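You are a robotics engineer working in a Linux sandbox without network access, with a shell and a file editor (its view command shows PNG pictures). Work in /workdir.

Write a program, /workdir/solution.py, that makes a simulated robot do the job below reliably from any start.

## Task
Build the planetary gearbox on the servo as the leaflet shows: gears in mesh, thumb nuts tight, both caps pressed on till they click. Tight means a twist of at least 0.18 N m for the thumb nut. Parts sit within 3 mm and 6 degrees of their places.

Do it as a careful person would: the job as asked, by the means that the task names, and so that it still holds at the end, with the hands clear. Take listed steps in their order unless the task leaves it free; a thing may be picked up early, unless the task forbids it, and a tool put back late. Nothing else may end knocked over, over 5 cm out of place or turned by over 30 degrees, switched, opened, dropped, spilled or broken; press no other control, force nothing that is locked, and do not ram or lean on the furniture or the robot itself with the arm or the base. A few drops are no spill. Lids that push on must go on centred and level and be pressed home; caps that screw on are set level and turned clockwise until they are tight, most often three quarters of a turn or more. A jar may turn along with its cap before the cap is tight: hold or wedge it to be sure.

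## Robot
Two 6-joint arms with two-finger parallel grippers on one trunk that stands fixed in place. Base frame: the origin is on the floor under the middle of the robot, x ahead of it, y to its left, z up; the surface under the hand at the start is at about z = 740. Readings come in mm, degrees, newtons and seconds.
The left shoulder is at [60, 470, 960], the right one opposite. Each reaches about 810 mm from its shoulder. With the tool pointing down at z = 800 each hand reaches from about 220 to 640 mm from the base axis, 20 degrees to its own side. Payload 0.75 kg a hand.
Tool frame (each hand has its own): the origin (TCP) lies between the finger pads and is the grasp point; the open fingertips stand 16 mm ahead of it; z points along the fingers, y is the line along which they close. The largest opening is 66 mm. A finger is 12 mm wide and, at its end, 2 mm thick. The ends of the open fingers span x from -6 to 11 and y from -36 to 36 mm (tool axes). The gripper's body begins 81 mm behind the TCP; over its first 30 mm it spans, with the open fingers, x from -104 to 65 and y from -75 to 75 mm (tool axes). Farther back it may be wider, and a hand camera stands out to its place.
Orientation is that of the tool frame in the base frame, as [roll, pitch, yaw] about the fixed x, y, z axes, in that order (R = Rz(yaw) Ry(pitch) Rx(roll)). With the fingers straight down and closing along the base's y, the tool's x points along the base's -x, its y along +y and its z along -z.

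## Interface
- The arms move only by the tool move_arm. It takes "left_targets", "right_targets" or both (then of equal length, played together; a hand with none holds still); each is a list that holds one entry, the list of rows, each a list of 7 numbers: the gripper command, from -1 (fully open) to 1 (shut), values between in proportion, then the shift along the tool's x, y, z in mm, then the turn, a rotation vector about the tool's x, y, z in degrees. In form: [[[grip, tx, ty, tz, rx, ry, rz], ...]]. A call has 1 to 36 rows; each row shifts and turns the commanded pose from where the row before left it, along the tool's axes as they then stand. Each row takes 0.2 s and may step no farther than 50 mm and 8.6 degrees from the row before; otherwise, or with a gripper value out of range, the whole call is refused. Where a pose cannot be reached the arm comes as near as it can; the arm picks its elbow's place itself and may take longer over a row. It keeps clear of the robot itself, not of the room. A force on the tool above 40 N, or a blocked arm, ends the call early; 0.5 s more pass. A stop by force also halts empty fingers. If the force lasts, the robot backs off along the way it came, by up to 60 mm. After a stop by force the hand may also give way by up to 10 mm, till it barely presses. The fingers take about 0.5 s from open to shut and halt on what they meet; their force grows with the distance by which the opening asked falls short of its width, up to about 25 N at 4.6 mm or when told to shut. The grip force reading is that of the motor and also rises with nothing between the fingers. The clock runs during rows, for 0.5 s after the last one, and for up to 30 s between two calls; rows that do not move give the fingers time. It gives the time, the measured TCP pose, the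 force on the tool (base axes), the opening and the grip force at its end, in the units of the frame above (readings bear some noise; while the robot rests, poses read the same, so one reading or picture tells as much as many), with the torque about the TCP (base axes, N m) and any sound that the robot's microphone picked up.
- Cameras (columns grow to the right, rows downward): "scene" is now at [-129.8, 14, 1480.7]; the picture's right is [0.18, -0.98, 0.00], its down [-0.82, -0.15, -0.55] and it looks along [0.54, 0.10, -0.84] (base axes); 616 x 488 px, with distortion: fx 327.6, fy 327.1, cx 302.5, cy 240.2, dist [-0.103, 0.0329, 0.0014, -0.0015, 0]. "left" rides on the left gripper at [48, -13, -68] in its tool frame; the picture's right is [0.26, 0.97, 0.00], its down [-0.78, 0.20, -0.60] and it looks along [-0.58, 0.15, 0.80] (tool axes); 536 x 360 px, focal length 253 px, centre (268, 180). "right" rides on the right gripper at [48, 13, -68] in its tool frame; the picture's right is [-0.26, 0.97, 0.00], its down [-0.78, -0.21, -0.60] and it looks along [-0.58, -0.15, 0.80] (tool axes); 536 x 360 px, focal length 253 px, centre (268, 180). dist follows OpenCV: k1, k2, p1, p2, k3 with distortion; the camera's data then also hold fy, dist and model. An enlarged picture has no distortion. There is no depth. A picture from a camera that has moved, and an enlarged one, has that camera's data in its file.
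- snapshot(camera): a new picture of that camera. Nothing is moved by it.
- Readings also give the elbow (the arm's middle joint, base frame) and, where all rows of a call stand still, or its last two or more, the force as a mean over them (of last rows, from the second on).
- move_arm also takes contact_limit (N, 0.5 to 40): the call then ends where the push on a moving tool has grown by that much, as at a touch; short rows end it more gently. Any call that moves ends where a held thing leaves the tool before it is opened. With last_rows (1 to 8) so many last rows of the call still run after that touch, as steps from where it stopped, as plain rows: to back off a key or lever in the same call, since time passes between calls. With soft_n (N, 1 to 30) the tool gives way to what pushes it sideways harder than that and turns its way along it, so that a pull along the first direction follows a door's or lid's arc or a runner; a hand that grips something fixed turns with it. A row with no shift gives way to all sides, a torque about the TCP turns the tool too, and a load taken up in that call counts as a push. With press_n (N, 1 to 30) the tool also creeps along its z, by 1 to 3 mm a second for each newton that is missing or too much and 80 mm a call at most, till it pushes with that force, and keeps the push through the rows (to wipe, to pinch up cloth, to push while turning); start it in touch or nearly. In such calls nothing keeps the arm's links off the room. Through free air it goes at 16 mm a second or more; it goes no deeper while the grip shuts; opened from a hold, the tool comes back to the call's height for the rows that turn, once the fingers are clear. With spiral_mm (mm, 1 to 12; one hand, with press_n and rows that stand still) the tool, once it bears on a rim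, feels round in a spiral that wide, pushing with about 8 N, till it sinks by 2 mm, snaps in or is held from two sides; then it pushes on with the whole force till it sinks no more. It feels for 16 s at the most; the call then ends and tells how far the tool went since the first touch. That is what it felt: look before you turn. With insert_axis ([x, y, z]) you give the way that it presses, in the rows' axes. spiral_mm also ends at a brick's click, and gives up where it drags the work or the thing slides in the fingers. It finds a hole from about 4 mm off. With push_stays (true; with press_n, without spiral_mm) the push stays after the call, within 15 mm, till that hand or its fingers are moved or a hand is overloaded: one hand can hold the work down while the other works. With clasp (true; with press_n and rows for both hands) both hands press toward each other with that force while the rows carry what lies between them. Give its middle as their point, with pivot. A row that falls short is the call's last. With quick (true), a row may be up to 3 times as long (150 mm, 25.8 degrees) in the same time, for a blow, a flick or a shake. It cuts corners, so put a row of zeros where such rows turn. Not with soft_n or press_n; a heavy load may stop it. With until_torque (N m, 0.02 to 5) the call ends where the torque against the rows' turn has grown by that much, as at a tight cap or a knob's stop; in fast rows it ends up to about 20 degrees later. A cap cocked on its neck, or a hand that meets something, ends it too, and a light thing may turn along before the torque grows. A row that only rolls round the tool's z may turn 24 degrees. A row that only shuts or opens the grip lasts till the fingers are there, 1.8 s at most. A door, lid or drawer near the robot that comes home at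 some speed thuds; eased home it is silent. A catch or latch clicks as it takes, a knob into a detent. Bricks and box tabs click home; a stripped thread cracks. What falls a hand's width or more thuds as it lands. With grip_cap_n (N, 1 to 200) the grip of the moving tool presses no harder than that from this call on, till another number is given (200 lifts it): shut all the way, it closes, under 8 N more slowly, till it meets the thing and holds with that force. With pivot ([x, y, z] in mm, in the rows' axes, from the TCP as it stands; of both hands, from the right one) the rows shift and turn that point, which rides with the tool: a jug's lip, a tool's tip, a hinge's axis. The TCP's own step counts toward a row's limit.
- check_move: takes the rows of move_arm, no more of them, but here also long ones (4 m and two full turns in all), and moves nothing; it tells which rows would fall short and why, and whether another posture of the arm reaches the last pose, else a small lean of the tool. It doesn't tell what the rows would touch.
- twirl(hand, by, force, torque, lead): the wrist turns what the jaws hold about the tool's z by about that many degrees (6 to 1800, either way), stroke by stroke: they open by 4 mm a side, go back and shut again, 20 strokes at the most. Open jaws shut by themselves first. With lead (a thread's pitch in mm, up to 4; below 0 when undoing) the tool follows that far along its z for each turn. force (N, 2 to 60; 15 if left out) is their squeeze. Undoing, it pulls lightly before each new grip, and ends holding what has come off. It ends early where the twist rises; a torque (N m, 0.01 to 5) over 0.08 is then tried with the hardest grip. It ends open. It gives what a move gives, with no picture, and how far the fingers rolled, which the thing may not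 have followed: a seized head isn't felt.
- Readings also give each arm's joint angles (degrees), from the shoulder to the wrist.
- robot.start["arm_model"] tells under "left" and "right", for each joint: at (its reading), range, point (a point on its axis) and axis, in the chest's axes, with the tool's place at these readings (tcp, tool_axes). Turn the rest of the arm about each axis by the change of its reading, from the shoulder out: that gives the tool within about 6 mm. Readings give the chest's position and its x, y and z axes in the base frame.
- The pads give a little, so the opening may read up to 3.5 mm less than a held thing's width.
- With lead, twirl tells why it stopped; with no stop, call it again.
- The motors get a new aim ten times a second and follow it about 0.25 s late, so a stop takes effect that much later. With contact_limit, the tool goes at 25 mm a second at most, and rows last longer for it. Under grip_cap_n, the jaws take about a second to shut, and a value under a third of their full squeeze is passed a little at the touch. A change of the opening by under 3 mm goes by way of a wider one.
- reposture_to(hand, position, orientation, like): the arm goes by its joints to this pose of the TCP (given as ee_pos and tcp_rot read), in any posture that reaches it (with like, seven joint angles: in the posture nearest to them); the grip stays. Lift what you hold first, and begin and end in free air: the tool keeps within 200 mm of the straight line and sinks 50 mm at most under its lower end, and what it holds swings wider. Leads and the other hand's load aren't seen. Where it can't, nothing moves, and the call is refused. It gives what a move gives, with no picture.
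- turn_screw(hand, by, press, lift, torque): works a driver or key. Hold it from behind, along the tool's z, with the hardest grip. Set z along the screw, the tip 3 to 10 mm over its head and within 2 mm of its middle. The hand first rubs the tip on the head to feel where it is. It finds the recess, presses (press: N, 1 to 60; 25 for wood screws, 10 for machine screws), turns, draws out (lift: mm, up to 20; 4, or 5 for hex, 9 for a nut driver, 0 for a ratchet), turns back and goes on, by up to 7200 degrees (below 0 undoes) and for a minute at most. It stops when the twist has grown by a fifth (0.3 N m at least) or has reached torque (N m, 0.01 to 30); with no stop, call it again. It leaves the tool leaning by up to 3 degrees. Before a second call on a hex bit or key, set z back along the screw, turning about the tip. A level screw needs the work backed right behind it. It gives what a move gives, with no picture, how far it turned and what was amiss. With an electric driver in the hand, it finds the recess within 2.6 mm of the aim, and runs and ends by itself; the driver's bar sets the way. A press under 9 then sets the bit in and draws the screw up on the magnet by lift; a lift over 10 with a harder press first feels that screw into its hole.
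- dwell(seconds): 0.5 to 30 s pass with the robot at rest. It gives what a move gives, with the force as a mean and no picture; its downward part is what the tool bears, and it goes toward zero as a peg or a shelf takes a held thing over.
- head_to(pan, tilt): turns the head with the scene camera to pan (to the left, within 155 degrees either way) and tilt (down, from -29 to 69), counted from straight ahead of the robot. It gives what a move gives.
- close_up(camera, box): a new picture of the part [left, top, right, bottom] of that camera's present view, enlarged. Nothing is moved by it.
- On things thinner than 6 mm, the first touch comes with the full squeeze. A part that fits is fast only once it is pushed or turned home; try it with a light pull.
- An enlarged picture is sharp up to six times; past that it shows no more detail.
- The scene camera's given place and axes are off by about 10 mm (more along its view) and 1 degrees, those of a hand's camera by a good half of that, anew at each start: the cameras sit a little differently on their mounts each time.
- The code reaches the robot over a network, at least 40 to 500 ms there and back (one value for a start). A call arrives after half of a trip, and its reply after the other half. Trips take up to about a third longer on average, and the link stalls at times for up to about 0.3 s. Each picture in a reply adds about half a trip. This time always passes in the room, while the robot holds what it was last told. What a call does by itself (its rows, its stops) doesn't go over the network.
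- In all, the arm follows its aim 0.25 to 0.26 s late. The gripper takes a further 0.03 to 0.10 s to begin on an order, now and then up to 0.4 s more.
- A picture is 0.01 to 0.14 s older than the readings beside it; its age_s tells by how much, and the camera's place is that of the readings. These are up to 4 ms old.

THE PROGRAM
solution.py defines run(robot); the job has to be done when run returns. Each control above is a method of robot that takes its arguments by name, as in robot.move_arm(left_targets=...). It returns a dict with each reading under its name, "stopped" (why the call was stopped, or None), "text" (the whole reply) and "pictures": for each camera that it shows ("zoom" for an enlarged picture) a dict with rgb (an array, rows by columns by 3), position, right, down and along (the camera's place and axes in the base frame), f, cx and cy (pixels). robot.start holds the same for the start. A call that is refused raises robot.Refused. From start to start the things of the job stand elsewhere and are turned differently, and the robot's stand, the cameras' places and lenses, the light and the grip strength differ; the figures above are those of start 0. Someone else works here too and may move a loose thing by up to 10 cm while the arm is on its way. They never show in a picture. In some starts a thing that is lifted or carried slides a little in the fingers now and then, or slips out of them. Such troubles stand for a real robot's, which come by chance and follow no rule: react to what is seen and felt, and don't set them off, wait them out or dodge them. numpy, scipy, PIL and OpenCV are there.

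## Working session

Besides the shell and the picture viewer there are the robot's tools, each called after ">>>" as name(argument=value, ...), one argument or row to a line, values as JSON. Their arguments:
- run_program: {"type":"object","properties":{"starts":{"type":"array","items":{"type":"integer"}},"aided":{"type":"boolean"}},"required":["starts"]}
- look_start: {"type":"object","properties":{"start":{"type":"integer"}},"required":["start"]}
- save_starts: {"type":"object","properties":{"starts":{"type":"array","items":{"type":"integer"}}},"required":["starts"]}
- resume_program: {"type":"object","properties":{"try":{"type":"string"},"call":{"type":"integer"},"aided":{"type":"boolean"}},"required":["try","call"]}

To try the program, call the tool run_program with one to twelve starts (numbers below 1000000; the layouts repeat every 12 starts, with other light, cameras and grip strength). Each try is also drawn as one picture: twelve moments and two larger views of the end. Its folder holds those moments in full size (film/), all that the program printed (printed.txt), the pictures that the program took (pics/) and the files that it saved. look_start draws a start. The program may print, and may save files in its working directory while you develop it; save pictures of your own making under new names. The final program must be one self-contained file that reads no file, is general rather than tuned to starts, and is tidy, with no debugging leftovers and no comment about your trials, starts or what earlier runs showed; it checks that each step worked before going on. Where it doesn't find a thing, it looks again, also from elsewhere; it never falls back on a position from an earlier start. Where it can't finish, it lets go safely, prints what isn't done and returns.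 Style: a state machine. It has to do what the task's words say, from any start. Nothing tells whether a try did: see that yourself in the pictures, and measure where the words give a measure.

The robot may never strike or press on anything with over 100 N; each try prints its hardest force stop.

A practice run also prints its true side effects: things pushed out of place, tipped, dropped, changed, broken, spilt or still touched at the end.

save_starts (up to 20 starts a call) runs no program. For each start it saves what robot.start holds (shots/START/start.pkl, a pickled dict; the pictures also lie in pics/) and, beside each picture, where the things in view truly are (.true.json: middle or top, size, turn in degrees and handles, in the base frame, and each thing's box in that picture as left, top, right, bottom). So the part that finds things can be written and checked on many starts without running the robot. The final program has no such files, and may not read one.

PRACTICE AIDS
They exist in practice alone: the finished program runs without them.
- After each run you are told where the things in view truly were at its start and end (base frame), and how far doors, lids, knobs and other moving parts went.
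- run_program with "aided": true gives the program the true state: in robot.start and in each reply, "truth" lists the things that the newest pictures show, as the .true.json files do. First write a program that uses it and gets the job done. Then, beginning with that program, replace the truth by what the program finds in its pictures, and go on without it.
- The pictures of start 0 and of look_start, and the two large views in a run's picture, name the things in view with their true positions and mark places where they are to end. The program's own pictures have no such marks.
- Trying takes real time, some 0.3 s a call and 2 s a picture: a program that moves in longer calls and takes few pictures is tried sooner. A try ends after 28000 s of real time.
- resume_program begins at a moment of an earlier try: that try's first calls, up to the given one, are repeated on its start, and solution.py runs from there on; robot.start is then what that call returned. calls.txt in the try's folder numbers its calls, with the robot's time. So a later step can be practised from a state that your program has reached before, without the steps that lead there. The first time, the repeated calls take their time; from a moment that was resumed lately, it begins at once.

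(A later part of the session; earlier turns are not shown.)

```bash
cd /workdir/dev; cat src/20_vision* src/30_parts*
```

```text
# ---------------------------------------------------------------- fitting models to pictures

class Shape:
    """Upright bodies of revolution, given as (x, y, profile).

    A profile runs upward round the outside. Its rows hold radius, height and the weights of three
    kinds of edge: the rim as an outline, the rim as a crease, and the flank that starts there.
    """

    def __init__(self, bodies, blockers=(), spacing=0.8):
        self.bodies = [(np.array([x, y, 0.0]), np.array(profile, float)) for x, y, profile in bodies]
        self.solids = [(x, y, min(a[0], b[0]), a[1], b[1]) for x, y, profile in bodies
                       for a, b in zip(profile, profile[1:]) if b[1] > a[1] + 0.5 and min(a[0], b[0]) > 0.5]
        self.solids += list(blockers)
        self.spacing = spacing

    def edges(self, eye):
        """Points, tangents and weights of the edges that an eye at this place sees."""
        found = []
        for centre, profile in self.bodies:
            found += self._lathe(centre, profile, eye - centre)
        points, tangents, weights = (np.concatenate(part) for part in zip(*found))
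        keep = weights > 0
        keep[keep] = ~hidden(points[keep], eye, self.solids)
        return points[keep], tangents[keep], weights[keep]

    def _lathe(self, centre, profile, eye):
        runs = np.diff(profile[:, :2], axis=0)
        normals = runs[:, ::-1] * [1, -1] / norm(runs, axis=1)[:, None]
        for k, (r, z, outline, crease, flank) in enumerate(profile[:-1]):
            if k and (outline or crease):
                count = int(np.clip(2 * np.pi * r / self.spacing, 24, 240))
                angle = np.arange(count) * 2 * np.pi / count
                cos, sin = np.cos(angle), np.sin(angle)
                out, up = eye[0] * cos + eye[1] * sin - r, eye[2] - z
                before, after = (n[0] * out + n[1] * up > 0 for n in normals[k - 1:k + 1])
                convex = runs[k - 1, 0] * runs[k, 1] > runs[k - 1, 1] * runs[k, 0]
                yield (centre + np.c_[r * cos, r * sin, np.full(count, z)], np.c_[-sin, cos, 0 * sin],
                       np.where(before & after, crease, outline * convex * (before ^ after)))
            if flank:
                grazing = (r - normals[k, 1] * (eye[2] - z) / normals[k, 0]) / np.hypot(*eye[:2])
                length = norm(runs[k])
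                share = np.linspace(0, 1, int(length / self.spacing) + 4)[1:-1, None]
                for side in (-1, 1) if abs(grazing) < 1 else ():
                    angle = np.arctan2(eye[1], eye[0]) + side * np.arccos(grazing)
                    spread = np.array([[np.cos(angle), np.sin(angle), 0], [0, 0, 1]])
                    yield (centre + (profile[k, :2] + share * runs[k]) @ spread,
                           np.tile(runs[k] @ spread / length, (len(share), 1)), np.full(len(share), flank))


def hidden(points, eye, solids, skin=0.25):
    """Which points lie behind one of the upright cylinders (x, y, radius, bottom, top)."""
    if not len(solids):
        return np.zeros(len(points), bool)
    x, y, radius, bottom, top = np.array(solids, float).T[:, :, None]
    ray = eye - points
    dx, dy = points[:, 0] - x, points[:, 1] - y
    a = ray[:, 0] ** 2 + ray[:, 1] ** 2
    b = dx * ray[:, 0] + dy * ray[:, 1]
    root = b * b - a * (dx * dx + dy * dy - (radius - skin) ** 2)
    half = np.sqrt(np.maximum(root, 0))
    low, high = (bottom + skin - points[:, 2]) / ray[:, 2], (top - skin - points[:, 2]) / ray[:, 2]
    enter = np.maximum(np.maximum((-b - half) / a, np.minimum(low, high)), 0)
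    leave = np.minimum((-b + half) / a, np.maximum(low, high))
    return ((root > 0) & (leave > enter)).any(axis=0)


def disc(radius):
    return cv2.getStructuringElement(cv2.MORPH_ELLIPSE, (2 * int(radius) + 1,) * 2)


def drum(*rims):
    """Points round level circles, each given as (radius, height)."""
    return np.array([[*polar(radius, angle), height] for radius, height in rims for angle in range(0, 360, 15)])


class View:
    """A picture without distortion, the camera's pose (`eye`) and the colour that grey has in it."""

    def __init__(self, picture, eye, grey):
        self.rgb, self.eye, self.grey = picture["rgb"], eye, grey
        self.f = picture["f"]
        self.centre = np.array([picture["cx"], picture["cy"]])
        self.size = np.array(self.rgb.shape[1::-1])
        self.tone = np.log(cv2.GaussianBlur(self.rgb.astype(np.float32), (0, 0), 0.8) + 18)
        self.free = np.ones(self.rgb.shape[:2], np.uint8)
        self._slopes, self._hsv, self._masks = None, None, {}

    def project(self, points):
        return points[:, :2] / points[:, 2:] * self.f + self.centre

    def pixels(self, points):
        """Where points of the base frame show."""
        return self.project(place(inv(self.eye), points))

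    def meet(self, pixel, height):
        """The point at a given height that a pixel shows."""
        ray = self.eye[:3, :3] @ np.r_[(pixel - self.centre) / self.f, 1]
        return self.eye[:3, 3] + ray * (height - self.eye[2, 3]) / min(ray[2], -0.05)

    def coloured(self, colour):
        """The mask of pixels within one of some sets of ranges of hue, saturation and brightness."""
        if self._hsv is None:
            smooth = cv2.GaussianBlur(self.rgb.astype(np.float32), (0, 0), 0.7)
            self._hsv = cv2.cvtColor(smooth / self.grey.astype(np.float32), cv2.COLOR_RGB2HSV)
            self._hsv[self._hsv[:, :, 0] > 320, 0] -= 360
        if colour not in self._masks:
            self._masks[colour] = np.bitwise_or.reduce([cv2.inRange(self._hsv, *ranges.T) for ranges in np.reshape(colour, (-1, 3, 2))]) // 255
        return self._masks[colour]

    def patch(self, points):
        """The mask of the convex patch that these points (camera axes) cover."""
        ahead, behind = points[points[:, 2] >= 10], points[points[:, 2] < 10, None]
        if not len(ahead):
            return np.zeros_like(self.free)
        cuts = ahead + (behind - ahead) * (ahead[:, 2:] - 10) / (ahead[:, 2:] - behind[:, :, 2:])
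        hull = cv2.convexHull(self.project(np.vstack([ahead, *cuts])).astype(np.int32))
        return cv2.fillConvexPoly(np.zeros_like(self.free), hull, 1)

    def blank(self, points, margin=3):
        """Leaves out the patch that these points cover."""
        self.free[cv2.dilate(self.patch(points), disc(margin)) > 0] = 0
        self._slopes = None

    def usable(self, pixels):
        inside = ((pixels > 2) & (pixels < self.size - 3)).all(axis=1)
        u, v = np.clip(pixels, 0, self.size - 1).astype(int).T
        return inside & (self.free[v, u] > 0)

    def trace(self, shape, pose):
        """The shape's edges at a pose: model points, pixels, normals in the picture, weights."""
        points, tangents, weights = shape.edges(inv(pose)[:3, 3])
        pixels = self.project(place(pose, points))
        along = self.project(place(pose, points + 0.01 * tangents)) - pixels
        normals = along[:, ::-1] * [1, -1] / norm(along, axis=1)[:, None]
        return points, pixels, normals, weights

    def steps(self, pixels, normals, reach):
        """Places and strengths (0 to 1) of the colour steps along each normal."""
        offsets = np.arange(-reach - 1.5, reach + 1.6, 0.5)
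        line = pixels[:, None] + offsets[:, None] * normals[:, None]
        across = 1.5 * normals[:, None, ::-1] * [1, -1]
        tone = sum(cv2.remap(self.tone, (line + k * across).astype(np.float32), None, cv2.INTER_LINEAR,
                             borderMode=cv2.BORDER_REPLICATE) for k in (-1, 0, 1)) / 3
        slope = norm(tone[:, 4:] - tone[:, :-4], axis=2) / 2
        left, mid, right = slope[:, :-2], slope[:, 1:-1], slope[:, 2:]
        peak = (mid >= left) & (mid > right)
        where = offsets[3:-3] + 0.25 * (left - right) / np.where(peak, left - 2 * mid + right, -1)
        return where, peak * mid ** 2 / (mid ** 2 + EDGE_SLOPE ** 2)

    def slopes(self):
        """Edge strength at half size for eight directions of the normal."""
        if self._slopes is None:
            small = cv2.resize(self.tone, None, fx=0.5, fy=0.5, interpolation=cv2.INTER_AREA)
            gx, gy = (cv2.Sobel(small, cv2.CV_32F, *order, scale=1 / 16) for order in ((1, 0), (0, 1)))
            xx, xy, yy = ((a * b).sum(axis=2) for a, b in ((gx, gx), (gx, gy), (gy, gy)))
            power = xx + yy
            strength = power / (power + EDGE_SLOPE ** 2) * self.free[::2, ::2]
            maps = []
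            for angle in np.arange(8) * np.pi / 8:
                c, s = np.cos(angle), np.sin(angle)
                share = (c * c * xx + 2 * c * s * xy + s * s * yy) / (power + 1e-9)
                maps.append(cv2.GaussianBlur((strength * share ** 4).astype(np.float32), (0, 0), 1.0))
            self._slopes = np.array(maps)
        return self._slopes

    def slide(self, pixels, normals, weights, reach):
        """Edge score of an outline for every shift of up to `reach` pixels, in steps of two."""
        half = int(reach / 2) + 1
        maps = self.slopes()
        bins = np.round(np.arctan2(normals[:, 1], normals[:, 0]) * 8 / np.pi).astype(int) % 8
        corners = np.round((pixels - 0.5) / 2).astype(int) - half
        score = np.zeros((2 * half + 1, 2 * half + 1), np.float32)
        for (u, v), direction, weight in zip(corners.tolist(), bins.tolist(), weights.tolist()):
            if min(u, v) > -2 * half:
                window = maps[direction, max(v, 0):v + 2 * half + 1, max(u, 0):u + 2 * half + 1]
                score[max(-v, 0):, max(-u, 0):][:window.shape[0], :window.shape[1]] += weight * window
        return score / weights.sum(), half


def camera_pose(picture):
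    u, _, v = np.linalg.svd(np.array([picture["right"], picture["down"], picture["along"]]).T)
    return frame(picture["position"], u @ v)


class Camera:
    """One of the robot's cameras."""

    def __init__(self, robot, name, picture):
        self.robot, self.name = robot, name
        self.focal, self.centre = picture["f"], np.array([picture["cx"], picture["cy"]])
        self.size = np.array(picture["rgb"].shape[1::-1])
        self.grey = np.full(3, 180.0)

    def look(self, eye, point=None, radius=0.0):
        """The whole picture, or a close-up that holds a ball round a point."""
        middle, half = self.size / 2, self.size / 2
        if point is not None:
            x, y, z = place(inv(eye), point)
            half = half * np.clip(2 * radius * self.focal / max(z, 1) / self.size[1], 1 / 6, 1)
            middle = np.clip(np.array([x, y]) / max(z, 1) * self.focal + self.centre, half, self.size - half)
        box = [*map(float, middle - half), *map(float, middle + half)]
        return View(self.robot.close_up(camera=self.name, box=box)["pictures"]["zoom"], eye, self.grey)


def pixel_jacobian(view, pose, points):
    """How the pixels of model points move with a small motion of the model: (points, 2, 6)."""
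    seen = place(pose, points)
    lens = np.zeros((len(points), 2, 3))
    lens[:, 0, 0] = lens[:, 1, 1] = 1
    lens[:, :, 2] = -seen[:, :2] / seen[:, 2:]
    shift = lens * (view.f / seen[:, 2])[:, None, None] @ pose[:3, :3]
    return np.concatenate([shift, np.radians(np.cross(points[:, None], shift))], axis=2)


class Fit:
    """A model's pose in the camera's axes and how surely it is known (`info`).

    `share` of the model's edges are in view, `score` of those are found, and `evidence` sums up for and against.
    """

    def __init__(self, pose, score, share, evidence, info):
        self.pose, self.score, self.share, self.evidence, self.info = pose, score, share, evidence, info


def refine(sights, pose, prior, spread, widths=(4, 3, 2, 1.5, 1, 1)):
    """Draws a model onto the edges near it, in pairs (view, shape). `spread` is the prior pose's covariance."""
    stiffness = inv(spread)
    fit = Fit(pose, 0.0, 0.0, 0.0, np.zeros((6, 6)))
    for width in widths:
        rows, offsets, strengths, weights, total = [], [], [], [], 0
        for view, shape in sights:
            points, pixels, normals, weight = view.trace(shape, pose)
            keep = view.usable(pixels)
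            total += weight.sum()
            if keep.any():
                where, strength = view.steps(pixels[keep], normals[keep], int(2.5 * width + 1))
                rows.append(np.einsum("ni,nij->nj", normals[keep], pixel_jacobian(view, pose, points[keep])))
                offsets.append(where), strengths.append(strength), weights.append(weight[keep])
        if not rows:
            return fit
        rows, offsets, strengths, weights = map(np.concatenate, (rows, offsets, strengths, weights))
        step, pull = np.zeros(6), stiffness @ gap(pose, prior)
        for _ in range(4):
            miss = offsets - (rows @ step)[:, None]
            odds = strengths * np.exp(-0.5 * (miss / width) ** 2)
            trust = weights / (odds.sum(axis=1) + 0.15) / (EDGE_NOISE * width) ** 2
            info = (rows.T * (trust * odds.sum(axis=1))) @ rows
            step = np.linalg.solve(info + stiffness, rows.T @ (trust * (odds * offsets).sum(axis=1)) + pull)
        pose = pose @ nudge(step)
        found = weights @ odds.max(axis=1)
        fit = Fit(pose, found / weights.sum(), weights.sum() / total, found - 0.3 * weights.sum(), info)
    return fit


def search(view, shape, poses, spread, reach, keep=3):
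    """Finds a model up to `reach` mm across the view from one of the poses. Best fit first."""
    stiffness = inv(spread)
    leads = []
    for pose in poses:
        points, pixels, normals, weights = view.trace(shape, pose)
        pick = slice(None, None, max(1, len(points) // 250))
        score, half = view.slide(pixels[pick], normals[pick], weights[pick], reach * view.f / pose[2, 3])
        peaks = np.argwhere(score == cv2.dilate(score, np.ones((5, 5))))
        for v, u in peaks[np.argsort(-score[tuple(peaks.T)])[:keep]]:
            leads.append((score[v, u], pose, 2.0 * (np.array([u, v]) - half), points[pick]))
    fits = []
    for _, prior, shift, points in sorted(leads, key=lambda lead: -lead[0])[:keep]:
        pose, goal = prior, view.project(place(prior, points)) + shift
        for _ in range(2):
            rows = pixel_jacobian(view, pose, points).reshape(-1, 6) / np.sqrt(len(points))
            miss = (goal - view.project(place(pose, points))).ravel() / np.sqrt(len(points))
            pose = pose @ nudge(np.linalg.solve(rows.T @ rows + stiffness, rows.T @ miss + stiffness @ gap(pose, prior)))
        fits.append(refine([(view, shape)], pose, prior, spread))
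    return sorted(fits, key=lambda fit: -fit.evidence)
# ---------------------------------------------------------------- the kit

PLATE_TOP, CARRIER_TOP, PIN_TOP, SHAFT_TOP, STUD_TOP = 44.0, 48.0, 72.0, 90.0, 86.0
SERVO_RADIUS, PIN_CIRCLE, STUD_CIRCLE = 74.0, 30.0, 64.0


def bore(radius, height):
    return [(radius + 0.85, height, 0.6, 0.6, 0), (radius, height - 0.85, 1, 0.6, 0), (radius, 0, 0, 0, 0)]


def post(radius, foot, top):
    return [(radius + 5, foot, 0, 0, 0), (radius, foot, 0, 0.5, 1), (radius, top - 1.3, 1, 0, 0),
            (radius - 1.3, top, 1, 0, 0), (0, top, 0, 0, 0)]


def gear(height, hole):
    return [(0, 0, 0, 0, 0), (hole + 0.4, 0, 0, 1, 0), (11.7, 0, 0, 0, 0), (12.5, 0.75, 0.4, 0, 0), (12.5, 11.45, 0, 0.4, 0),
            (11.7, 12.25, 0.5, 0.5, 0), (9.97, 12.25, 0, 0.6, 1), (9.97, height - 0.75, 1, 0.6, 0),
            (9.25, height, 1, 0.6, 0)] + bore(hole, height)


def cap(radius, height, edge, dot):
    return [(0, 0, 0, 0, 0), (radius - edge, 0, 1, 0, 0), (radius, edge, 1, 0, 1), (radius, height - edge, 1, 0.6, 0),
            (radius - edge, height, 1, 0, 0), (dot, height, 0, 1, 0), (0, height, 0, 0, 0)]


class Kind:
    """One kind of part.

    `drums` (radius, bottom, top) make up its bulk. `waist` is the width that is gripped, with the fingertips
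    `hold` above its foot. `lying` are the tilts at which it rests on its side. `colour` holds one or more sets of
    ranges of hue, saturation and brightness, within which the share `vivid` of it lies.
    """

    def __init__(self, name, count, drums, waist, hold, lying, colour, vivid, profile, extras=(), blockers=()):
        self.name, self.count, self.drums, self.waist, self.hold = name, count, drums, waist, hold
        self.lying, self.colour, self.vivid = lying, colour, vivid
        self.radius, _, self.height = np.max(drums, axis=0)
        self.pieces = [drum((radius, bottom), (radius, top)) for radius, bottom, top in drums]
        self.hull = np.vstack(self.pieces)
        self.bodies = [(0, 0, profile)] + list(extras)
        self.blockers = list(blockers)
        self.shape = Shape(self.bodies, self.blockers, spacing=0.5 if self.radius < 30 else 1.2)


TABLE_COLOUR = (162, 202, 0.14, 0.6, 0.3, 9)
BLACK = (-40, 320, 0, 0.6, 0, 0.4)
WHITE = (-40, 320, 0, 0.07, 0.5, 9, -40, 20, 0, 0.15, 0.5, 9, 80, 320, 0, 0.15, 0.5, 9)

RING = Kind("ring gear", 1, [(54.5, 0, 17.5)], 12, 6, [], (203, 235, 0.4, 1, 0.15, 9), 0.7, [
    (48, 0, 0, 0, 0), (54.5, 0, 1, 0, 1), (54.5, 17.3, 1, 1, 0), (47.9, 17.3, 0.3, 0.3, 0), (47.8, 16, 0, 0, 0)])
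BUSH = Kind("flanged bush", 3, [(9, 0, 1.5), (6, 0, 22)], 12, 10, [98], (27, 100, 0.5, 1, 0.12, 1.1), 0.6, [
    (0, 0, 0, 0, 0), (4.6, 0, 0, 1, 0), (8.95, 0, 0.6, 0, 0), (8.95, 1.5, 1, 0.6, 0), (5.93, 1.5, 0, 0.6, 1),
    (5.93, 22, 1, 0.6, 0), (4.2, 22, 1, 0.3, 0), (4.2, 0, 0, 0, 0)])
PLANET = Kind("planet gear", 3, [(17, 2, 11), (10, 0, 22)], 20, 14.5, [90, 122], (12, 33, 0.56, 1, 0.2, 9), 0.8,
              gear(22, 6.2))
SUN = Kind("sun gear", 1, [(17, 2, 11), (10, 0, 31)], 20, 20, [90, 109], (42, 68, 0.55, 1, 0.4, 9), 0.8,
           gear(31, 4.2))
MAGNET = Kind("magnet cap", 1, [(9, 0, 13.8)], 18, 3.5, [90], (-20, 11, 0.3, 1, 0.25, 9), 0.75,
              cap(8.93, 13.8, 0.5, 4))
SLEEVE = Kind("spacer sleeve", 3, [(7.5, 0, 30)], 15, 19, [90], BLACK, 0.85, [
    (0, 0, 0, 0, 0), (4.15, 0, 0, 0.6, 0), (7.5, 0, 1, 1, 1), (7.5, 30, 1, 1, 0), (4.15, 30, 0.6, 0.6, 0),
    (3.3, 29.1, 0, 0, 0)])
COVER = Kind("cover", 1, [(74, 0, 4.5), (18, 4.5, 21.4)], 36, 8, [], BLACK, 0.7, [
    (0, 4.4, 0, 0, 0), (73.8, 4.4, 0, 0, 0), (73.8, 4.5, 1, 1, 0), (72.1, 4.5, 0, 0.7, 0), (17.9, 4.5, 0, 1, 1),
    (17.9, 21.3, 1, 1, 0), (11.1, 21.3, 1, 0.5, 0), (11.1, 0, 0, 0, 0)],
    extras=[(*polar(STUD_CIRCLE, angle), [(9, 4.5, 0, 0, 0), (6.7, 4.5, 0, 1, 0), (4, 4.5, 0, 1, 0), (0, 4.5, 0, 0, 0)])
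            for angle in (60, 180, 300)])
NUT = Kind("thumb nut", 3, [(7, 0, 5), (13, 5, 14)], 26, 4.5, [45, 90], WHITE, 0.8, [
    (0, 0, 0, 0, 0), (3.7, 0, 0, 1, 0), (7, 0, 1, 1, 0.5), (7, 5, 0, 0.5, 0), (13.03, 5, 1, 0.6, 1),
    (13.03, 14, 1, 1, 0)] + bore(3.3, 14))
ENCODER = Kind("encoder cap", 1, [(22, 0, 17)], 44, 5, [90], (105, 160, 0.3, 1, 0.15, 9), 0.75,
               cap(21.9, 17, 1, 9.1))
KINDS = [RING, BUSH, PLANET, SUN, MAGNET, SLEEVE, COVER, NUT, ENCODER]


def servo_shape(mounted=()):
    """The servo with the parts (kind, position) that sit on it."""
    kinds = [kind for kind, _ in mounted]
    bodies = [(0, 0, [(0, 38.1, 0, 0, 0), (74, 38.1, 1, 0, 0), (73.65, PLATE_TOP, 1, 1, 0), (0, PLATE_TOP, 0, 0, 0)]),
              (0, 0, post(3.95, 49.3, SHAFT_TOP))]
    if RING not in kinds:
        bodies.append((0, 0, [(60, PLATE_TOP, 0, 0, 0), (47.1, PLATE_TOP, 0, 0.5, 0), (47.1, 46, 1, 1, 0),
                              (45.1, CARRIER_TOP, 1, 0, 0), (0, CARRIER_TOP, 0, 0, 0)]))
    bodies += [(*polar(PIN_CIRCLE, angle), post(3.95, CARRIER_TOP, PIN_TOP)) for angle in (0, 120, 240)]
    bodies += [(*polar(STUD_CIRCLE, angle), post(2.95, PLATE_TOP, STUD_TOP)) for angle in (60, 180, 300)]
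    blockers = []
    for kind, (x, y, z) in mounted:
        bodies += [(x + dx, y + dy, np.array(profile) + [0, z, 0, 0, 0]) for dx, dy, profile in kind.bodies]
        blockers += [(x, y, radius, low + z, high + z) for _, _, radius, low, high in kind.blockers]
    shape = Shape(bodies, blockers, spacing=1.0)
    if RING in kinds:
        shape.solids = [solid for solid in shape.solids if solid[2] != RING.radius]
        shape.solids += [(*polar(49, angle), 5.5, PLATE_TOP, 61) for angle in range(0, 360, 8)]
    return shape


class Fingers:
    """The outline of both fingers in the tool's frame, at a given opening."""

    def __init__(self, width):
        self.half = max(width, 0) / 2

    def corners(self, side, back):
        """The four corners of a finger's cross-section, so far back from its tip."""
        inner = self.half + 0.1 * back
        outer = self.half + 2 + 0.43 * back
        far, near = -1.85 - 0.355 * back, 7.93 + 0.195 * back
        return np.array([[x, side * y, 16 - back] for x in (far, near) for y in (inner, outer)])

    def edges(self, eye):
        share = np.linspace(0.06, 0.94, 30)[:, None]
        lines = []
        for side in (-1, 1):
            tip = self.corners(side, 0)
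            lines += [(tip[0], tip[2]), (tip[0], self.corners(side, 45)[0]), (tip[3], self.corners(side, 22)[3])]
        points = np.concatenate([a + share * (b - a) for a, b in lines])
        tangents = np.repeat([(b - a) / norm(b - a) for a, b in lines], len(share), axis=0)
        return points, tangents, np.ones(len(points))

    def patches(self):
        """Convex pieces that cover the fingers as the hand's camera sees them."""
        for side in (-1, 1):
            yield np.vstack([self.corners(side, 0), self.corners(side, 62)])
            yield np.array([[x, side * y, z] for x, z in ((16, -16), (-10, -16), (24, -34), (24, -46), (-20, -46))
                            for y in (self.half + 7, self.half + 45)])
```

```bash
cd /workdir/dev; cat build.py; cat sub.py; cat t_far.py; cat t_goal.py; ls exp; ls *.py; cat src/50_calib* | head -100
```

```text
import sys,glob,re
mode=sys.argv[1] if len(sys.argv)>1 else 'debug'
out=[]
for f in sorted(glob.glob('/workdir/dev/src/*.py')):
    out.append(open(f).read().strip('\n'))
s='\n\n\n'.join(out)+'\n'
if mode=='final':
    s=''.join(l for l in s.splitlines(True) if not l.rstrip().endswith('#D'))
else:
    s+='\n\n'+open('/workdir/dev/debug.py').read()
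    if mode=='exp': s+='\n\n'+open(f'/workdir/dev/exp/{sys.argv[2]}.py').read()
    s+='\nrun=wrap_run(run)\n' if mode!='lib' else ''
compile(s,'solution.py','exec')
open('/workdir/dev/lib.py' if mode=='lib' else '/workdir/solution.py','w').write(s)
print(mode,len(s.splitlines()),'lines')
def sub(f,a,b,n=1):
    f='/workdir/dev/src/'+[x for x in __import__('os').listdir('/workdir/dev/src') if x.startswith(f)][0]
    s=open(f).read(); assert s.count(a)>=1,(f,a); assert n==0 or s.count(a)==1,('many',f,a); open(f,'w').write(s.replace(a,b))
def cut(f,a,b,new):
    """replace from the start of a up to (not including) b; b=None -> end"""
    f='/workdir/dev/src/'+[x for x in __import__('os').listdir('/workdir/dev/src') if x.startswith(f)][0]
    s=open(f).read(); i=s.index(a); j=len(s) if b is None else s.index(b,i+1); open(f,'w').write(s[:i]+new+s[j:])
import sys,time
from lib import *
def why(c,p,arm):
    space=c.space(p); rows=[]
    swing=bearing(p.middle-arm.shoulder)
    for tilt in TILTS:
        best=None
        for yaw in range(-180,180,15):
            g=Grasp(arm,p,swing+yaw,tilt); aw=max(awkwardness(arm,g.pose),awkwardness(arm,g.backed(HOVER)))
            if aw<np.inf:
                pts=hand_points(g.opening); cr=max(space.crowding(g.backed(b),pts) for b in (0,25,HOVER))
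                tr=max(space.trespass(place(g.backed(b),pts)) for b in (0,25,HOVER)); th=min(space.gap_to_things(place(g.backed(b),pts)) for b in (0,25,HOVER))
                if best is None or aw+cr<best[0]: best=(aw+cr,yaw,aw,tr,th,arm.solve(g.pose),g)
        if best:
            g=best[-1]; l=c.landing(arm,p,inv(g.pose)@p.pose,g.backed(HOVER)) if best[0]<75 else 0
            print('  ',arm.side,'tilt',tilt,'yaw',best[1],'cost %.0f awk %.0f tresp %.0f things %.0f'%(best[0],*best[2:5]),best[5].round(),'landing',l and round(l[0]))
if __name__=='__main__':
  for a in sys.argv[1:]:
    s,n,name=a.split(':'); c,tag=restore(None,f'/workdir/runs/025_start{s}/ck/{n}.pkl')
    for p in c.parts:
        if name in p.kind.name and p.middle[0]>600:
            print(a,p.middle.round(),'servo',c.servo[:3,3].round(),'dist',[round(a.distance(p.middle)) for a in c.arms],'clear',c.bench.clear(p.middle))
            for arm in c.arms: why(c,p,arm)
import sys,time,glob
from lib import *
from mont import mont
ST=[120,121,122,123,112,113,126,115,128,117,130,119]
def ck(s,lo):
    n=min(n for n in (int(f.split('/')[-1][:-4]) for f in glob.glob(f'/workdir/runs/025_start{s}/ck/*.pkl')) if n>=lo); return restore(None,f'/workdir/runs/025_start{s}/ck/{n}.pkl')[0]
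if __name__=='__main__':
  ims=[]
  for s in ST:
    c=ck(s,45); c2=ck(s,110)
    parts=[p for k in KINDS for p in c.likeliest(k)]
    parts+=[p for k in KINDS for p in c2.likeliest(k) if p.middle[0]>560 and p.middle[1]<250 and all(p.apart(q.middle)>25 for q in parts)]
    G=np.array([(x,y,c.bench.top) for x in range(440,640,4) for y in range(-40,400,4)]); G=G[c.bench.inland(G)>50]
    sr=np.array([c.stud_reach(g) for g in G]); bad=np.zeros(len(G),int); txt=[]
    for p in parts:
        if c.left.distance(p.middle)>570 and p.middle[1]>-20:
            sp=Space(c.bench,frame((0,0,0)),[q for q in parts if q is not p]); free=np.zeros(len(G),bool); gs=[g for a in c.arms for g in grasps(a,p,sp,TILTS)]
            for g in gs:
                P=np.vstack([place(g.backed(b),hand_points(g.opening)) for b in (0,25,HOVER)]); P=P[P[:,2]<c.bench.top+99]
                free|=norm(G[:,None,:2]-P[:,:2],axis=2).min(1)>81
            if gs: bad+=~free
            txt.append('%s%s n%d'%(p.kind.name[:6],p.middle[:2].round(),len(gs)))
    ok=(bad==0)&(sr<574); d=norm(G-c.servo[:3,3],axis=1)
    print(s,txt,'ok',ok.sum(),G[ok][np.argmin(d[ok])][:2] if ok.any() else '',d[ok].min().round() if ok.any() else '')
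    im=np.full((520,560,3),255,'u1'); U=lambda p:(int(500-p[1]*.75),int(620-p[0]*.75))
    for g,b,r in zip(G,bad,sr): cv2.circle(im,U(g),2,((0,200,0) if r<574 else (180,230,180)) if b==0 else ((0,0,255) if r<574 else (200,200,255)),-1)
    for p in parts: cv2.circle(im,U(p.middle),int(p.kind.radius*.75),(0,0,0),1)
    cv2.circle(im,U(c.servo[:3,3]),55,(255,0,0),1); cv2.putText(im,str(s),(100,60),0,1,(0,0,0),2); ims.append(im[20:440,90:])
  mont(ims,4,scale=.7)
collect.py
e1.py
e2.py
e3.py
e4.py
e5.py
e6.py
e7.py
e8.py
e9.py
hand.py
n.py
r.py
base0.py
base1.py
build.py
d6.py
debug.py
dm.py
k0.py
lay.py
lib.py
mont.py
servo_ba.py
servo_ba2.py
sub.py
t_board.py
t_cal.py
t_col.py
t_cov.py
t_far.py
t_fing.py
t_goal.py
t_hand.py
t_kin.py
t_lag.py
t_load.py
t_noise.py
t_nutcol.py
t_parts.py
t_plan.py
t_post.py
t_servo.py
t_set.py
t_stiff.py
t_sur.py
t_trim.py
v0.py
vis.py
# ---------------------------------------------------------------- calibration

MOUNT_DOUBT = [4, 4, 8, 0.5, 0.5, 0.5]
SCENE_DOUBT = [8, 8, 16, 1, 1, 1]
OFFSET_DOUBT = np.array([1, 1.5, 1.5, 3, 2.5, 2.5])


def scaled(pose, factor):
    """A pose in a camera's axes, moved along its line of sight."""
    return frame(pose[:3, 3] * factor, pose[:3, :3])


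def fit_fingers(sights, mount):
    """The tool's pose in the camera's axes, from pictures of the open and the half shut fingers."""
    prior, spread = inv(mount), doubt(MOUNT_DOUBT, mount)
    view, shape = sights[0]
    leads = search(view, shape, [scaled(prior, factor) for factor in np.arange(0.76, 1.27, 0.03)], spread, 14, keep=8)
    fits = [refine(sights, lead.pose, prior, spread, (8, 6, 4, 3, 2, 1.5, 1, 1)) for lead in leads]
    return max(fits, key=lambda fit: fit.score)


def fit_servo(view, poses, shape, spread, reach):
    """The best fit of the servo near poses that are given in the base frame."""
    fits = search(view, shape, [inv(view.eye) @ pose for pose in poses], spread, reach)
    fits = [refine([(view, shape)], fit.pose, fit.pose, spread, (5, 3, 2, 1.5, 1, 1)) for fit in fits[:2]]
    return max(fits, key=lambda fit: fit.score * fit.share)


def plate_colour(view, servo):
    """The colour that the servo's grey plate has in a picture."""
    pixels = view.pixels(place(servo, drum((56, PLATE_TOP), (60, PLATE_TOP), (69, PLATE_TOP))))
    columns, rows = pixels[view.usable(pixels)].round().astype(int).T
    return np.median(view.rgb[rows, columns], axis=0)


def viewpoints(arm, target, count):
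    """Tool poses from which the hand's camera sees a point, with joint angles as unlike as can be."""
    toward, found = bearing(target - arm.shoulder), []
    for swing, reach, height, tilt, roll in itertools.product(
            range(-24, 25, 8), range(340, 620, 40), (100, 160), (0, 15, 30), range(-120, 121, 30)):
        point = np.r_[arm.shoulder[:2] + polar(reach, toward + swing), target[2] + height]
        if 260 < point[0] < target[0] + 20:
            pose = arm.stance(point, tilt, roll)
            x, y, z = place(inv(pose @ arm.mount), target)
            if 150 < z < 380 and abs(x) < 0.3 * z and -0.4 < y / z < -0.1 and arm.reaches(pose, 12):
                found.append(pose)
    joints = np.array([arm.solve(pose) * [3, 2, 1.5, 1, 1.5, 0.8] for pose in found])
    chosen = [int(np.argmin([norm(pose[:3, 3] - target) for pose in found]))]
    while len(chosen) < count:
        chosen.append(int(norm(joints[:, None] - joints[chosen], axis=2).min(axis=1).argmax()))
    return [found[k] for k in sorted(chosen, key=lambda k: joints[k, 5])]


class Calibration:
    """Joint offsets, the cameras' places and the servo's pose that agree best with all sightings of servo and fingers."""

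    def __init__(self, arms, eye, servo, fit):
        self.arms, self.stated_eye, self.start = arms, eye, servo
        self.values = np.zeros(36)
        self.doubts = np.r_[100, 100, 100, 0.1, 0.1, 30, SCENE_DOUBT, np.tile(np.r_[OFFSET_DOUBT, MOUNT_DOUBT], 2)]
        self.terms = []
        self._add(fit, doubt([0.5, 0.5, 0.5, 0.1, 0.1, 0.1]), lambda: inv(self.eye) @ self.servo)
        self._adopt(self.values)

    def _add(self, fit, slack, expected):
        root = np.linalg.cholesky(inv(inv(fit.info + 1e-4 * np.eye(6)) + slack)).T
        self.terms.append(lambda: root @ gap(fit.pose, expected()))

    def add_fingers(self, arm, fit):
        self._add(fit, doubt([0.1, 0.1, 0.1, 0.1, 0.1, 0.1]), lambda: inv(arm.mount))

    def add_servo(self, arm, joints, fit):
        slack = doubt([0.6, 0.6, 0.6, 0.2, 0.2, 0.2], inv(arm.mount @ fit.pose))
        self._add(fit, slack, lambda: inv(arm.forward(joints + arm.offsets) @ arm.mount) @ self.servo)

    def _adopt(self, values):
        self.servo = self.start @ nudge(values[:6])
        self.eye = self.stated_eye @ nudge(values[6:12])
        for arm, own in zip(self.arms, values[12:].reshape(2, 12)):
            arm.offsets, arm.mount = own[:6], arm.stated_mount @ nudge(own[6:])

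    def _misses(self, values):
        self._adopt(values)
        misses = [term() for term in self.terms]
        return np.concatenate([miss / (1 + miss @ miss / 25) ** 0.35 for miss in misses] + [values / self.doubts])

    def solve(self):
        """Adopts the best values and tells how far each sighting lies off, in standard deviations."""
        self.values = least_squares(self._misses, self.values, x_scale=np.minimum(self.doubts, 5), max_nfev=25, xtol=1e-4).x
        self._adopt(self.values)
        return np.array([norm(term()) for term in self.terms])
```

```bash
cd /workdir/dev; cat debug.py; cat t_hand.py; cat exp/r.py; python3 build.py lib; time python3 t_goal.py
```

```text
import time as _time, pickle as _pickle, traceback as _tb, os as _os
np.set_printoptions(precision=2, suppress=True, linewidth=220)
_D = dict(t0=_time.time(), t=0.0, n=0, log=None, pics=[], truth=None, k=0)
def log(*a):
    s = '%4d %6.1f ' % (_D['n'], _D['t']) + ' '.join(('%.2f' % x) if isinstance(x, (float, np.floating)) else str(x) for x in a)
    if _D['log'] is None: print(s)
    else: _D['log'].write(s + '\n'); _D['log'].flush()
def overlay(view, items, sc=1):
    im = cv2.resize(np.ascontiguousarray(view.rgb[:, :, ::-1]), None, fx=sc, fy=sc, interpolation=cv2.INTER_CUBIC)
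    for k, (shape, pose) in enumerate(items):
        px = view.trace(shape, pose)[1]
        for u in ((px[view.usable(px)] + .5) * sc - .5).round().astype(int):
            im[u[1], u[0]] = [(255, 0, 255), (0, 255, 0), (255, 255, 0)][k % 3]
    return im
def shot(tag, view, items=(), **extra):
    if _D['log'] is None: return
    _os.makedirs('dbg', exist_ok=True); _D['k'] += 1
    name = 'dbg/%04d_%s' % (_D['n'], tag.replace(' ', '_'))
    im = overlay(view, items); cv2.putText(im, name[4:], (4, 14), 0, .5, (0, 255, 255), 1); cv2.imwrite(name + '.jpg', im, [1, 92])
    _pickle.dump(dict(png=cv2.imencode('.png', view.rgb)[1], f=view.f, centre=view.centre, free=np.packbits(view.free), eye=getattr(view, 'eye', None), poses=[p for s, p in items], **extra), open(name + '.pkl', 'wb'))
class _Guard(BaseException): pass
class _Spy:
    def __init__(s, r): s._r = r; s.start = r.start; s.Refused = r.Refused; _D['truth'] = r.start.get('truth'); s._f = open('replies.txt', 'w')
    def __getattr__(s, name):
        def call(**k):
            _D['n'] += 1
            if _D['n'] > _D.get('max', 1450) or _time.time() - _D['t0'] > 11000: raise _Guard()
            try: r = getattr(s._r, name)(**k)
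            except s._r.Refused as e:
                log('REFUSED', name, e); _D['n'] -= 1; raise
            _D['t'] = r.get('time_s', _D['t'])
            if r.get('truth'): _D['truth'] = r['truth']
            odd = [l for l in r['text'].replace(' | ', '\n').splitlines() if 'stops so far' not in l and not l.startswith(('stops so far', 'time_s', 'left_', 'right_', 'chest', 'head pan', 'left joints', 'right joints', 'taken')) and 'it has an f' not in l]
            if odd: log('  >>', name, ' | '.join(odd))
            s._f.write('%d %s %s\n%s\n' % (_D['n'], name, {a: (np.round(b, 2).tolist() if 'targets' in a else b) for a, b in k.items()}, r['text'])); s._f.flush()
            return r
        return call
class _P(_pickle.Pickler):
    def persistent_id(s, o):
        if isinstance(o, _Spy): return '_robot'
        if isinstance(o, Seat): return SEATS.index(o)
        if isinstance(o, (type, Kind)):
            for k, v in globals().items():
                if v is o and (isinstance(o, Kind) or o.__module__ == Kind.__module__): return k
class _U(_pickle.Unpickler):
    def persistent_load(s, k): return SEATS[k] if isinstance(k, int) else _D.get('robot') if k == '_robot' else globals().get(k, Job)
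def checkpoint(job, tag):
    if _D['log'] is None: return
    _os.makedirs('ck', exist_ok=True); log('==', tag)
    if _os.path.exists('ck/%d.pkl' % _D['n']): return
    _P(open('ck/%d.pkl' % _D['n'], 'wb')).dump((job, tag, _D['n']))
def restore(robot=None, path=None):
    _D['robot'] = robot
    job, tag, _D['n'] = _U(open(path or open('/workdir/dev/resume.txt').read().strip(), 'rb')).load()
    return job, tag
def truth(name=''):
    return [(t['name'][:9], t['centre'], t['tilt'], t['yaw']) for t in _D['truth'] or [] if name in t['name']]
def wrap_run(inner):
    def outer(robot):
        _D['log'] = open('log.txt', 'w'); t0 = _time.time(); c0 = _time.process_time()
        try: inner(_Spy(robot))
        except (Exception, _Guard):
            log(_tb.format_exc()); print(_tb.format_exc()[-700:])
        log('real %.0f s, cpu %.0f s' % (_time.time() - t0, _time.process_time() - c0))
    return outer
import glob,pickle
from lib import *
from mont import mont
def views():
    for f in sorted(glob.glob('/workdir/runs/026_start119/dbg/*_hand.pkl')):
        d=pickle.load(open(f,'rb')); rgb=cv2.imdecode(d['png'],1); v=View(dict(rgb=rgb,f=d['f'],cx=d['centre'][0],cy=d['centre'][1]),d['eye'],np.ones(3)); yield v,d
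if __name__=='__main__':
  ims=[]
  for v,d in views():
    im=(255*(v.rgb[:,:,::-1]/255.)**.55).astype('u1').copy()
    for u in v.pixels(place(d['tool'],hand_points(66))).round().astype(int): cv2.circle(im,tuple(u),2,(255,0,255),-1)
    o=v.pixels(place(d['tool'],[(0,0,0),(30,0,0),(0,30,0)])).round().astype(int); cv2.line(im,tuple(o[0]),tuple(o[1]),(0,0,255),2); cv2.line(im,tuple(o[0]),tuple(o[2]),(0,200,0),2)
    ims.append(im[:,60:-60]); print((inv(d['tool'])@d['eye'])[:3,2].round(2))
  mont(ims,4,scale=.85)
def run(robot):
    c,tag=restore(robot); c.troubles=0; c.run('decide' if tag=='pick' else tag)
lib 2049 lines
120 ['planet[657. 442.] n99'] ok 1339 [480. 172.] 74.0
121 ['ring g[619. 284.] n109', 'flange[654.  56.] n8', 'planet[665. 115.] n25', 'thumb [419.  -3.] n232'] ok 700 [468. 172.] 103.0
122 ['magnet[655. 208.] n49', 'spacer[635.  81.] n26'] ok 717 [452. 168.] 102.0
123 ['planet[658. 158.] n43', 'planet[758. 402.] n24', 'spacer[620.  63.] n30'] ok 933 [468. 188.] 83.0
112 ['planet[739. 414.] n28', 'planet[664. 113.] n26'] ok 942 [468. 160.] 90.0
113 ['ring g[606. 304.] n116', 'flange[640.  55.] n14', 'sun ge[666. 202.] n52'] ok 765 [460. 180.] 98.0
126 ['planet[755. 433.] n25', 'spacer[637. 147.] n48', 'spacer[647.  29.] n6', 'thumb [445.   0.] n160'] ok 1116 [448. 144.] 80.0
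115 ['flange[682. 199.] n35', 'flange[680.  63.] n0', 'planet[692. 452.] n74', 'flange[589. 153.] n76'] ok 494 [484. 268.] 129.0
128 ['ring g[610. 289.] n114', 'planet[697. 446.] n70', 'planet[634. 433.] n128', 'spacer[647. 125.] n41'] ok 860 [472. 164.] 81.0
117 ['flange[650. 164.] n49', 'planet[667. 425.] n94', 'spacer[689.  93.] n3', 'spacer[393.   6.] n255'] ok 971 [452. 148.] 94.0
130 ['ring g[608. 291.] n112', 'flange[668. 114.] n19', 'planet[739. 429.] n23', 'planet[651. 200.] n54', 'sun ge[652. 395.] n104'] ok 695 [472. 164.] 80.0
119 ['ring g[607. 287.] n116', 'flange[531.   6.] n98', 'planet[767. 366.] n10', 'sun ge[658. 136.] n36', 'magnet[650. 207.] n45'] ok 668 [480. 172.] 78.0
real	1m51.038s
user	1m35.633s
sys	0m7.952s
```

View /workdir/start0/pics/000_scene.png

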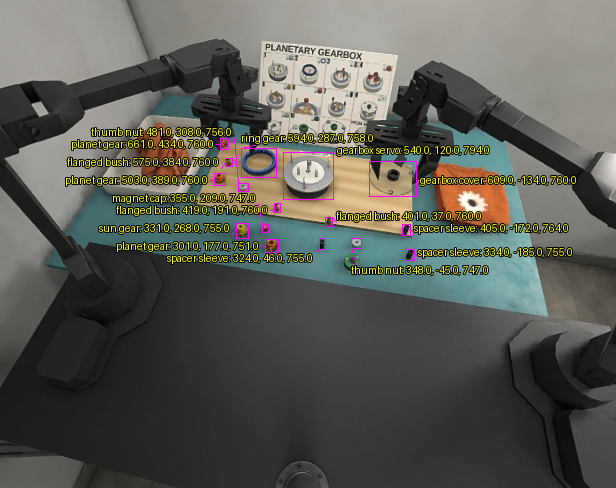

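```bash
cd /workdir/runs; for d in 025_start*; do echo $d $(tail -1 $d/log.txt) $(grep -c gripped $d/log.txt) ; done; nproc; free -g | head -2; df -h /workdir | tail -1
```

```text
025_start112 609 1006.4 real 1386 s, cpu 75 s 7
025_start113 499 661.0 real 1052 s, cpu 87 s 4
025_start115 661 977.6 real 1478 s, cpu 103 s 6
025_start117 600 917.7 real 1669 s, cpu 99 s 16
025_start119 885 1179.1 real 1756 s, cpu 113 s 9
025_start120 803 1435.8 real 3143 s, cpu 56 s 23
025_start121 1024 1746.1 real 3310 s, cpu 85 s 23
025_start122 605 946.9 real 1703 s, cpu 93 s 13
025_start123 628 983.6 real 1812 s, cpu 92 s 14
025_start126 869 1556.7 real 3170 s, cpu 68 s 27
025_start128 710 1180.1 real 1746 s, cpu 109 s 17
025_start130 526 706.5 real 1205 s, cpu 98 s 6
2
               total        used        free      shared  buff/cache   available
Mem:               3           0           3           0           0           3
/dev/vda        252G  5.2G   76G   7% /
```

```bash
cd /workdir/dev; cat lg.sh; cat dm.py; cat mont.py; grep -n "TROUBLE\|rethink" ../runs/025_start*/log.txt | cut -c1-170 | awk -F: '{k=$1; c[k]++; if (c[k]<=5) print}' | sed 's#../runs/025_##'
```

```text
#!/bin/bash
# lg.sh RUN [from call] [extra pattern to drop]
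awk -v a=${2:-0} '$1+0>=a || $1!~/^[0-9]+$/' /workdir/runs/$1/log.txt | grep -v "settle\|==${3:+\\|$3}" | cut -c1-${W:-190}
import sys,glob
from mont import *
fs=[f for a in sys.argv[3:] for f in sorted(glob.glob('/workdir/runs/'+a))]; print(len(fs))
mont([cv2.imread(f) for f in fs[:30]],int(sys.argv[1]),scale=float(sys.argv[2]))
import pickle,cv2,sys,numpy as np
def mont(ims,n=3,out='/tmp/m.png',scale=1):
    h=max(i.shape[0] for i in ims); w=max(i.shape[1] for i in ims)
    ims=[cv2.copyMakeBorder(i,0,h-i.shape[0],0,w-i.shape[1],cv2.BORDER_CONSTANT) for i in ims]
    while len(ims)%n: ims.append(ims[0]*0)
    m=np.vstack([np.hstack(ims[i:i+n]) for i in range(0,len(ims),n)])
    if scale!=1: m=cv2.resize(m,None,fx=scale,fy=scale,interpolation=cv2.INTER_AREA if scale<1 else cv2.INTER_CUBIC)
    cv2.imwrite(out,m)
def lab(rgb,t):
    im=np.ascontiguousarray(rgb[:,:,::-1]); cv2.putText(im,str(t),(4,14),0,.5,(0,255,255),1); return im
def plot(x,y,c=None,title='',W=400,H=260,line=False):
    x=np.asarray(x,float); y=np.asarray(y,float); im=np.full((H,W,3),255,'u1'); c=np.zeros(len(x),int) if c is None else np.asarray(c).astype(int)
    x0,x1,y0,y1=x.min(),x.max()+1e-6,y.min(),y.max()+1e-6; U=lambda v:int(45+(v-x0)/(x1-x0)*(W-55)); V=lambda v:int(H-20-(v-y0)/(y1-y0)*(H-40))
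    for v in np.linspace(y0,y1,6): cv2.line(im,(45,V(v)),(W,V(v)),(225,225,225)); cv2.putText(im,'%.2f'%v,(0,V(v)+4),0,.38,(0,0,0))
    for v in np.linspace(x0,x1,5): cv2.putText(im,'%.4g'%v,(U(v)-15,H-4),0,.38,(0,0,0))
    cols=[(0,0,0),(0,0,255),(0,160,0),(200,0,200),(0,160,220),(160,160,0),(255,0,0)]
    for k,(a,b,cc) in enumerate(zip(x,y,c)):
        cv2.circle(im,(U(a),V(b)),2,cols[cc%7 if cc>=0 else cc],-1)
        if line and k and c[k-1]==cc: cv2.line(im,(U(a),V(b)),(U(x[k-1]),V(y[k-1])),cols[cc%7])
    cv2.putText(im,title,(60,12),0,.45,(0,0,0)); return im
start112/log.txt:37:  80  157.0 TROUBLE the ring gear is not where it was seen
start112/log.txt:173: 225  428.3 TROUBLE the planet gear cannot be brought within reach
start112/log.txt:179: 240  447.8 TROUBLE the planet gear cannot be brought within reach
start112/log.txt:185: 251  459.8 TROUBLE the planet gear cannot be brought within reach
start112/log.txt:195: 297  530.7 TROUBLE the planet gear cannot be brought within reach
start113/log.txt:99: 142  224.1 TROUBLE the flanged bush cannot be brought within reach
start113/log.txt:105: 156  237.5 TROUBLE the flanged bush cannot be brought within reach
start113/log.txt:111: 167  244.8 TROUBLE the flanged bush cannot be brought within reach
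start113/log.txt:121: 202  284.5 TROUBLE the flanged bush cannot be brought within reach
start113/log.txt:131: 239  326.4 TROUBLE the flanged bush cannot be brought within reach
start115/log.txt:157: 223  376.4 TROUBLE the flanged bush cannot be brought within reach
start115/log.txt:163: 238  393.1 TROUBLE the flanged bush cannot be brought within reach
start115/log.txt:169: 249  403.9 TROUBLE the flanged bush cannot be brought within reach
start115/log.txt:178: 316  500.5 TROUBLE no flanged bush is to be seen
start115/log.txt:187: 385  595.5 TROUBLE no flanged bush is to be seen
start117/log.txt:172: 222  376.5 rethink the planet gear lies otherwise than it seemed
start117/log.txt:330: 387  666.1 TROUBLE the spacer sleeve cannot be brought within reach
start117/log.txt:336: 401  679.6 TROUBLE the spacer sleeve cannot be brought within reach
start117/log.txt:342: 412  688.3 TROUBLE the spacer sleeve cannot be brought within reach
start117/log.txt:355: 439  721.6 TROUBLE the spacer sleeve is not where it was seen
start119/log.txt:171: 222  352.1 rethink the planet gear lies otherwise than it seemed
start119/log.txt:176: 225  355.5 TROUBLE the planet gear is not where it was seen
start119/log.txt:185: 241  375.2 rethink the planet gear lies otherwise than it seemed
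start119/log.txt:190: 244  378.6 TROUBLE the planet gear is not where it was seen
start119/log.txt:241: 359  561.1 TROUBLE no planet gear is to be seen
start121/log.txt:419: 491  933.4 TROUBLE the left arm cannot get there
start121/log.txt:490: 598 1127.6 TROUBLE the left arm was stopped on its way
start121/log.txt:624: 795 1478.5 TROUBLE the fingers missed the thumb nut
start121/log.txt:634: 818 1500.8 TROUBLE the thumb nut cannot be brought within reach
start121/log.txt:647: 846 1535.3 TROUBLE the thumb nut is not where it was seen
start122/log.txt:172: 217  360.5 rethink the planet gear lies otherwise than it seemed
start122/log.txt:207: 251  439.3 rethink the sun gear lies otherwise than it seemed
start122/log.txt:347: 397  685.5 rethink the spacer sleeve lies otherwise than it seemed
start122/log.txt:349: 397  685.5 TROUBLE the spacer sleeve cannot be brought within reach
start122/log.txt:355: 410  698.2 TROUBLE the spacer sleeve cannot be brought within reach
start123/log.txt:139: 182  311.6 rethink the planet gear lies otherwise than it seemed
start123/log.txt:323: 376  650.0 TROUBLE the spacer sleeve cannot be brought within reach
start123/log.txt:329: 390  664.5 TROUBLE the spacer sleeve cannot be brought within reach
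start123/log.txt:335: 401  673.7 TROUBLE the spacer sleeve cannot be brought within reach
start123/log.txt:348: 433  716.2 TROUBLE the spacer sleeve is not where it was seen
start126/log.txt:72: 117  202.6 TROUBLE the flanged bush is not where it was seen
start128/log.txt:310: 366  668.0 TROUBLE the left arm was stopped on its way
start128/log.txt:319: 382  688.9 rethink the spacer sleeve lies otherwise than it seemed
start128/log.txt:324: 387  702.1 rethink the spacer sleeve lies otherwise than it seemed
start128/log.txt:359: 424  772.9 TROUBLE the spacer sleeve cannot be brought within reach
start128/log.txt:372: 462  827.2 TROUBLE the spacer sleeve is not where it was seen
start130/log.txt:60: 108  162.9 TROUBLE the servo is not where it was
start130/log.txt:77: 132  210.3 TROUBLE the ring gear does not go on
start130/log.txt:162: 231  361.2 TROUBLE the flanged bush cannot be brought within reach
start130/log.txt:168: 245  374.1 TROUBLE the flanged bush cannot be brought within reach
start130/log.txt:174: 256  381.7 TROUBLE the flanged bush cannot be brought within reach
```

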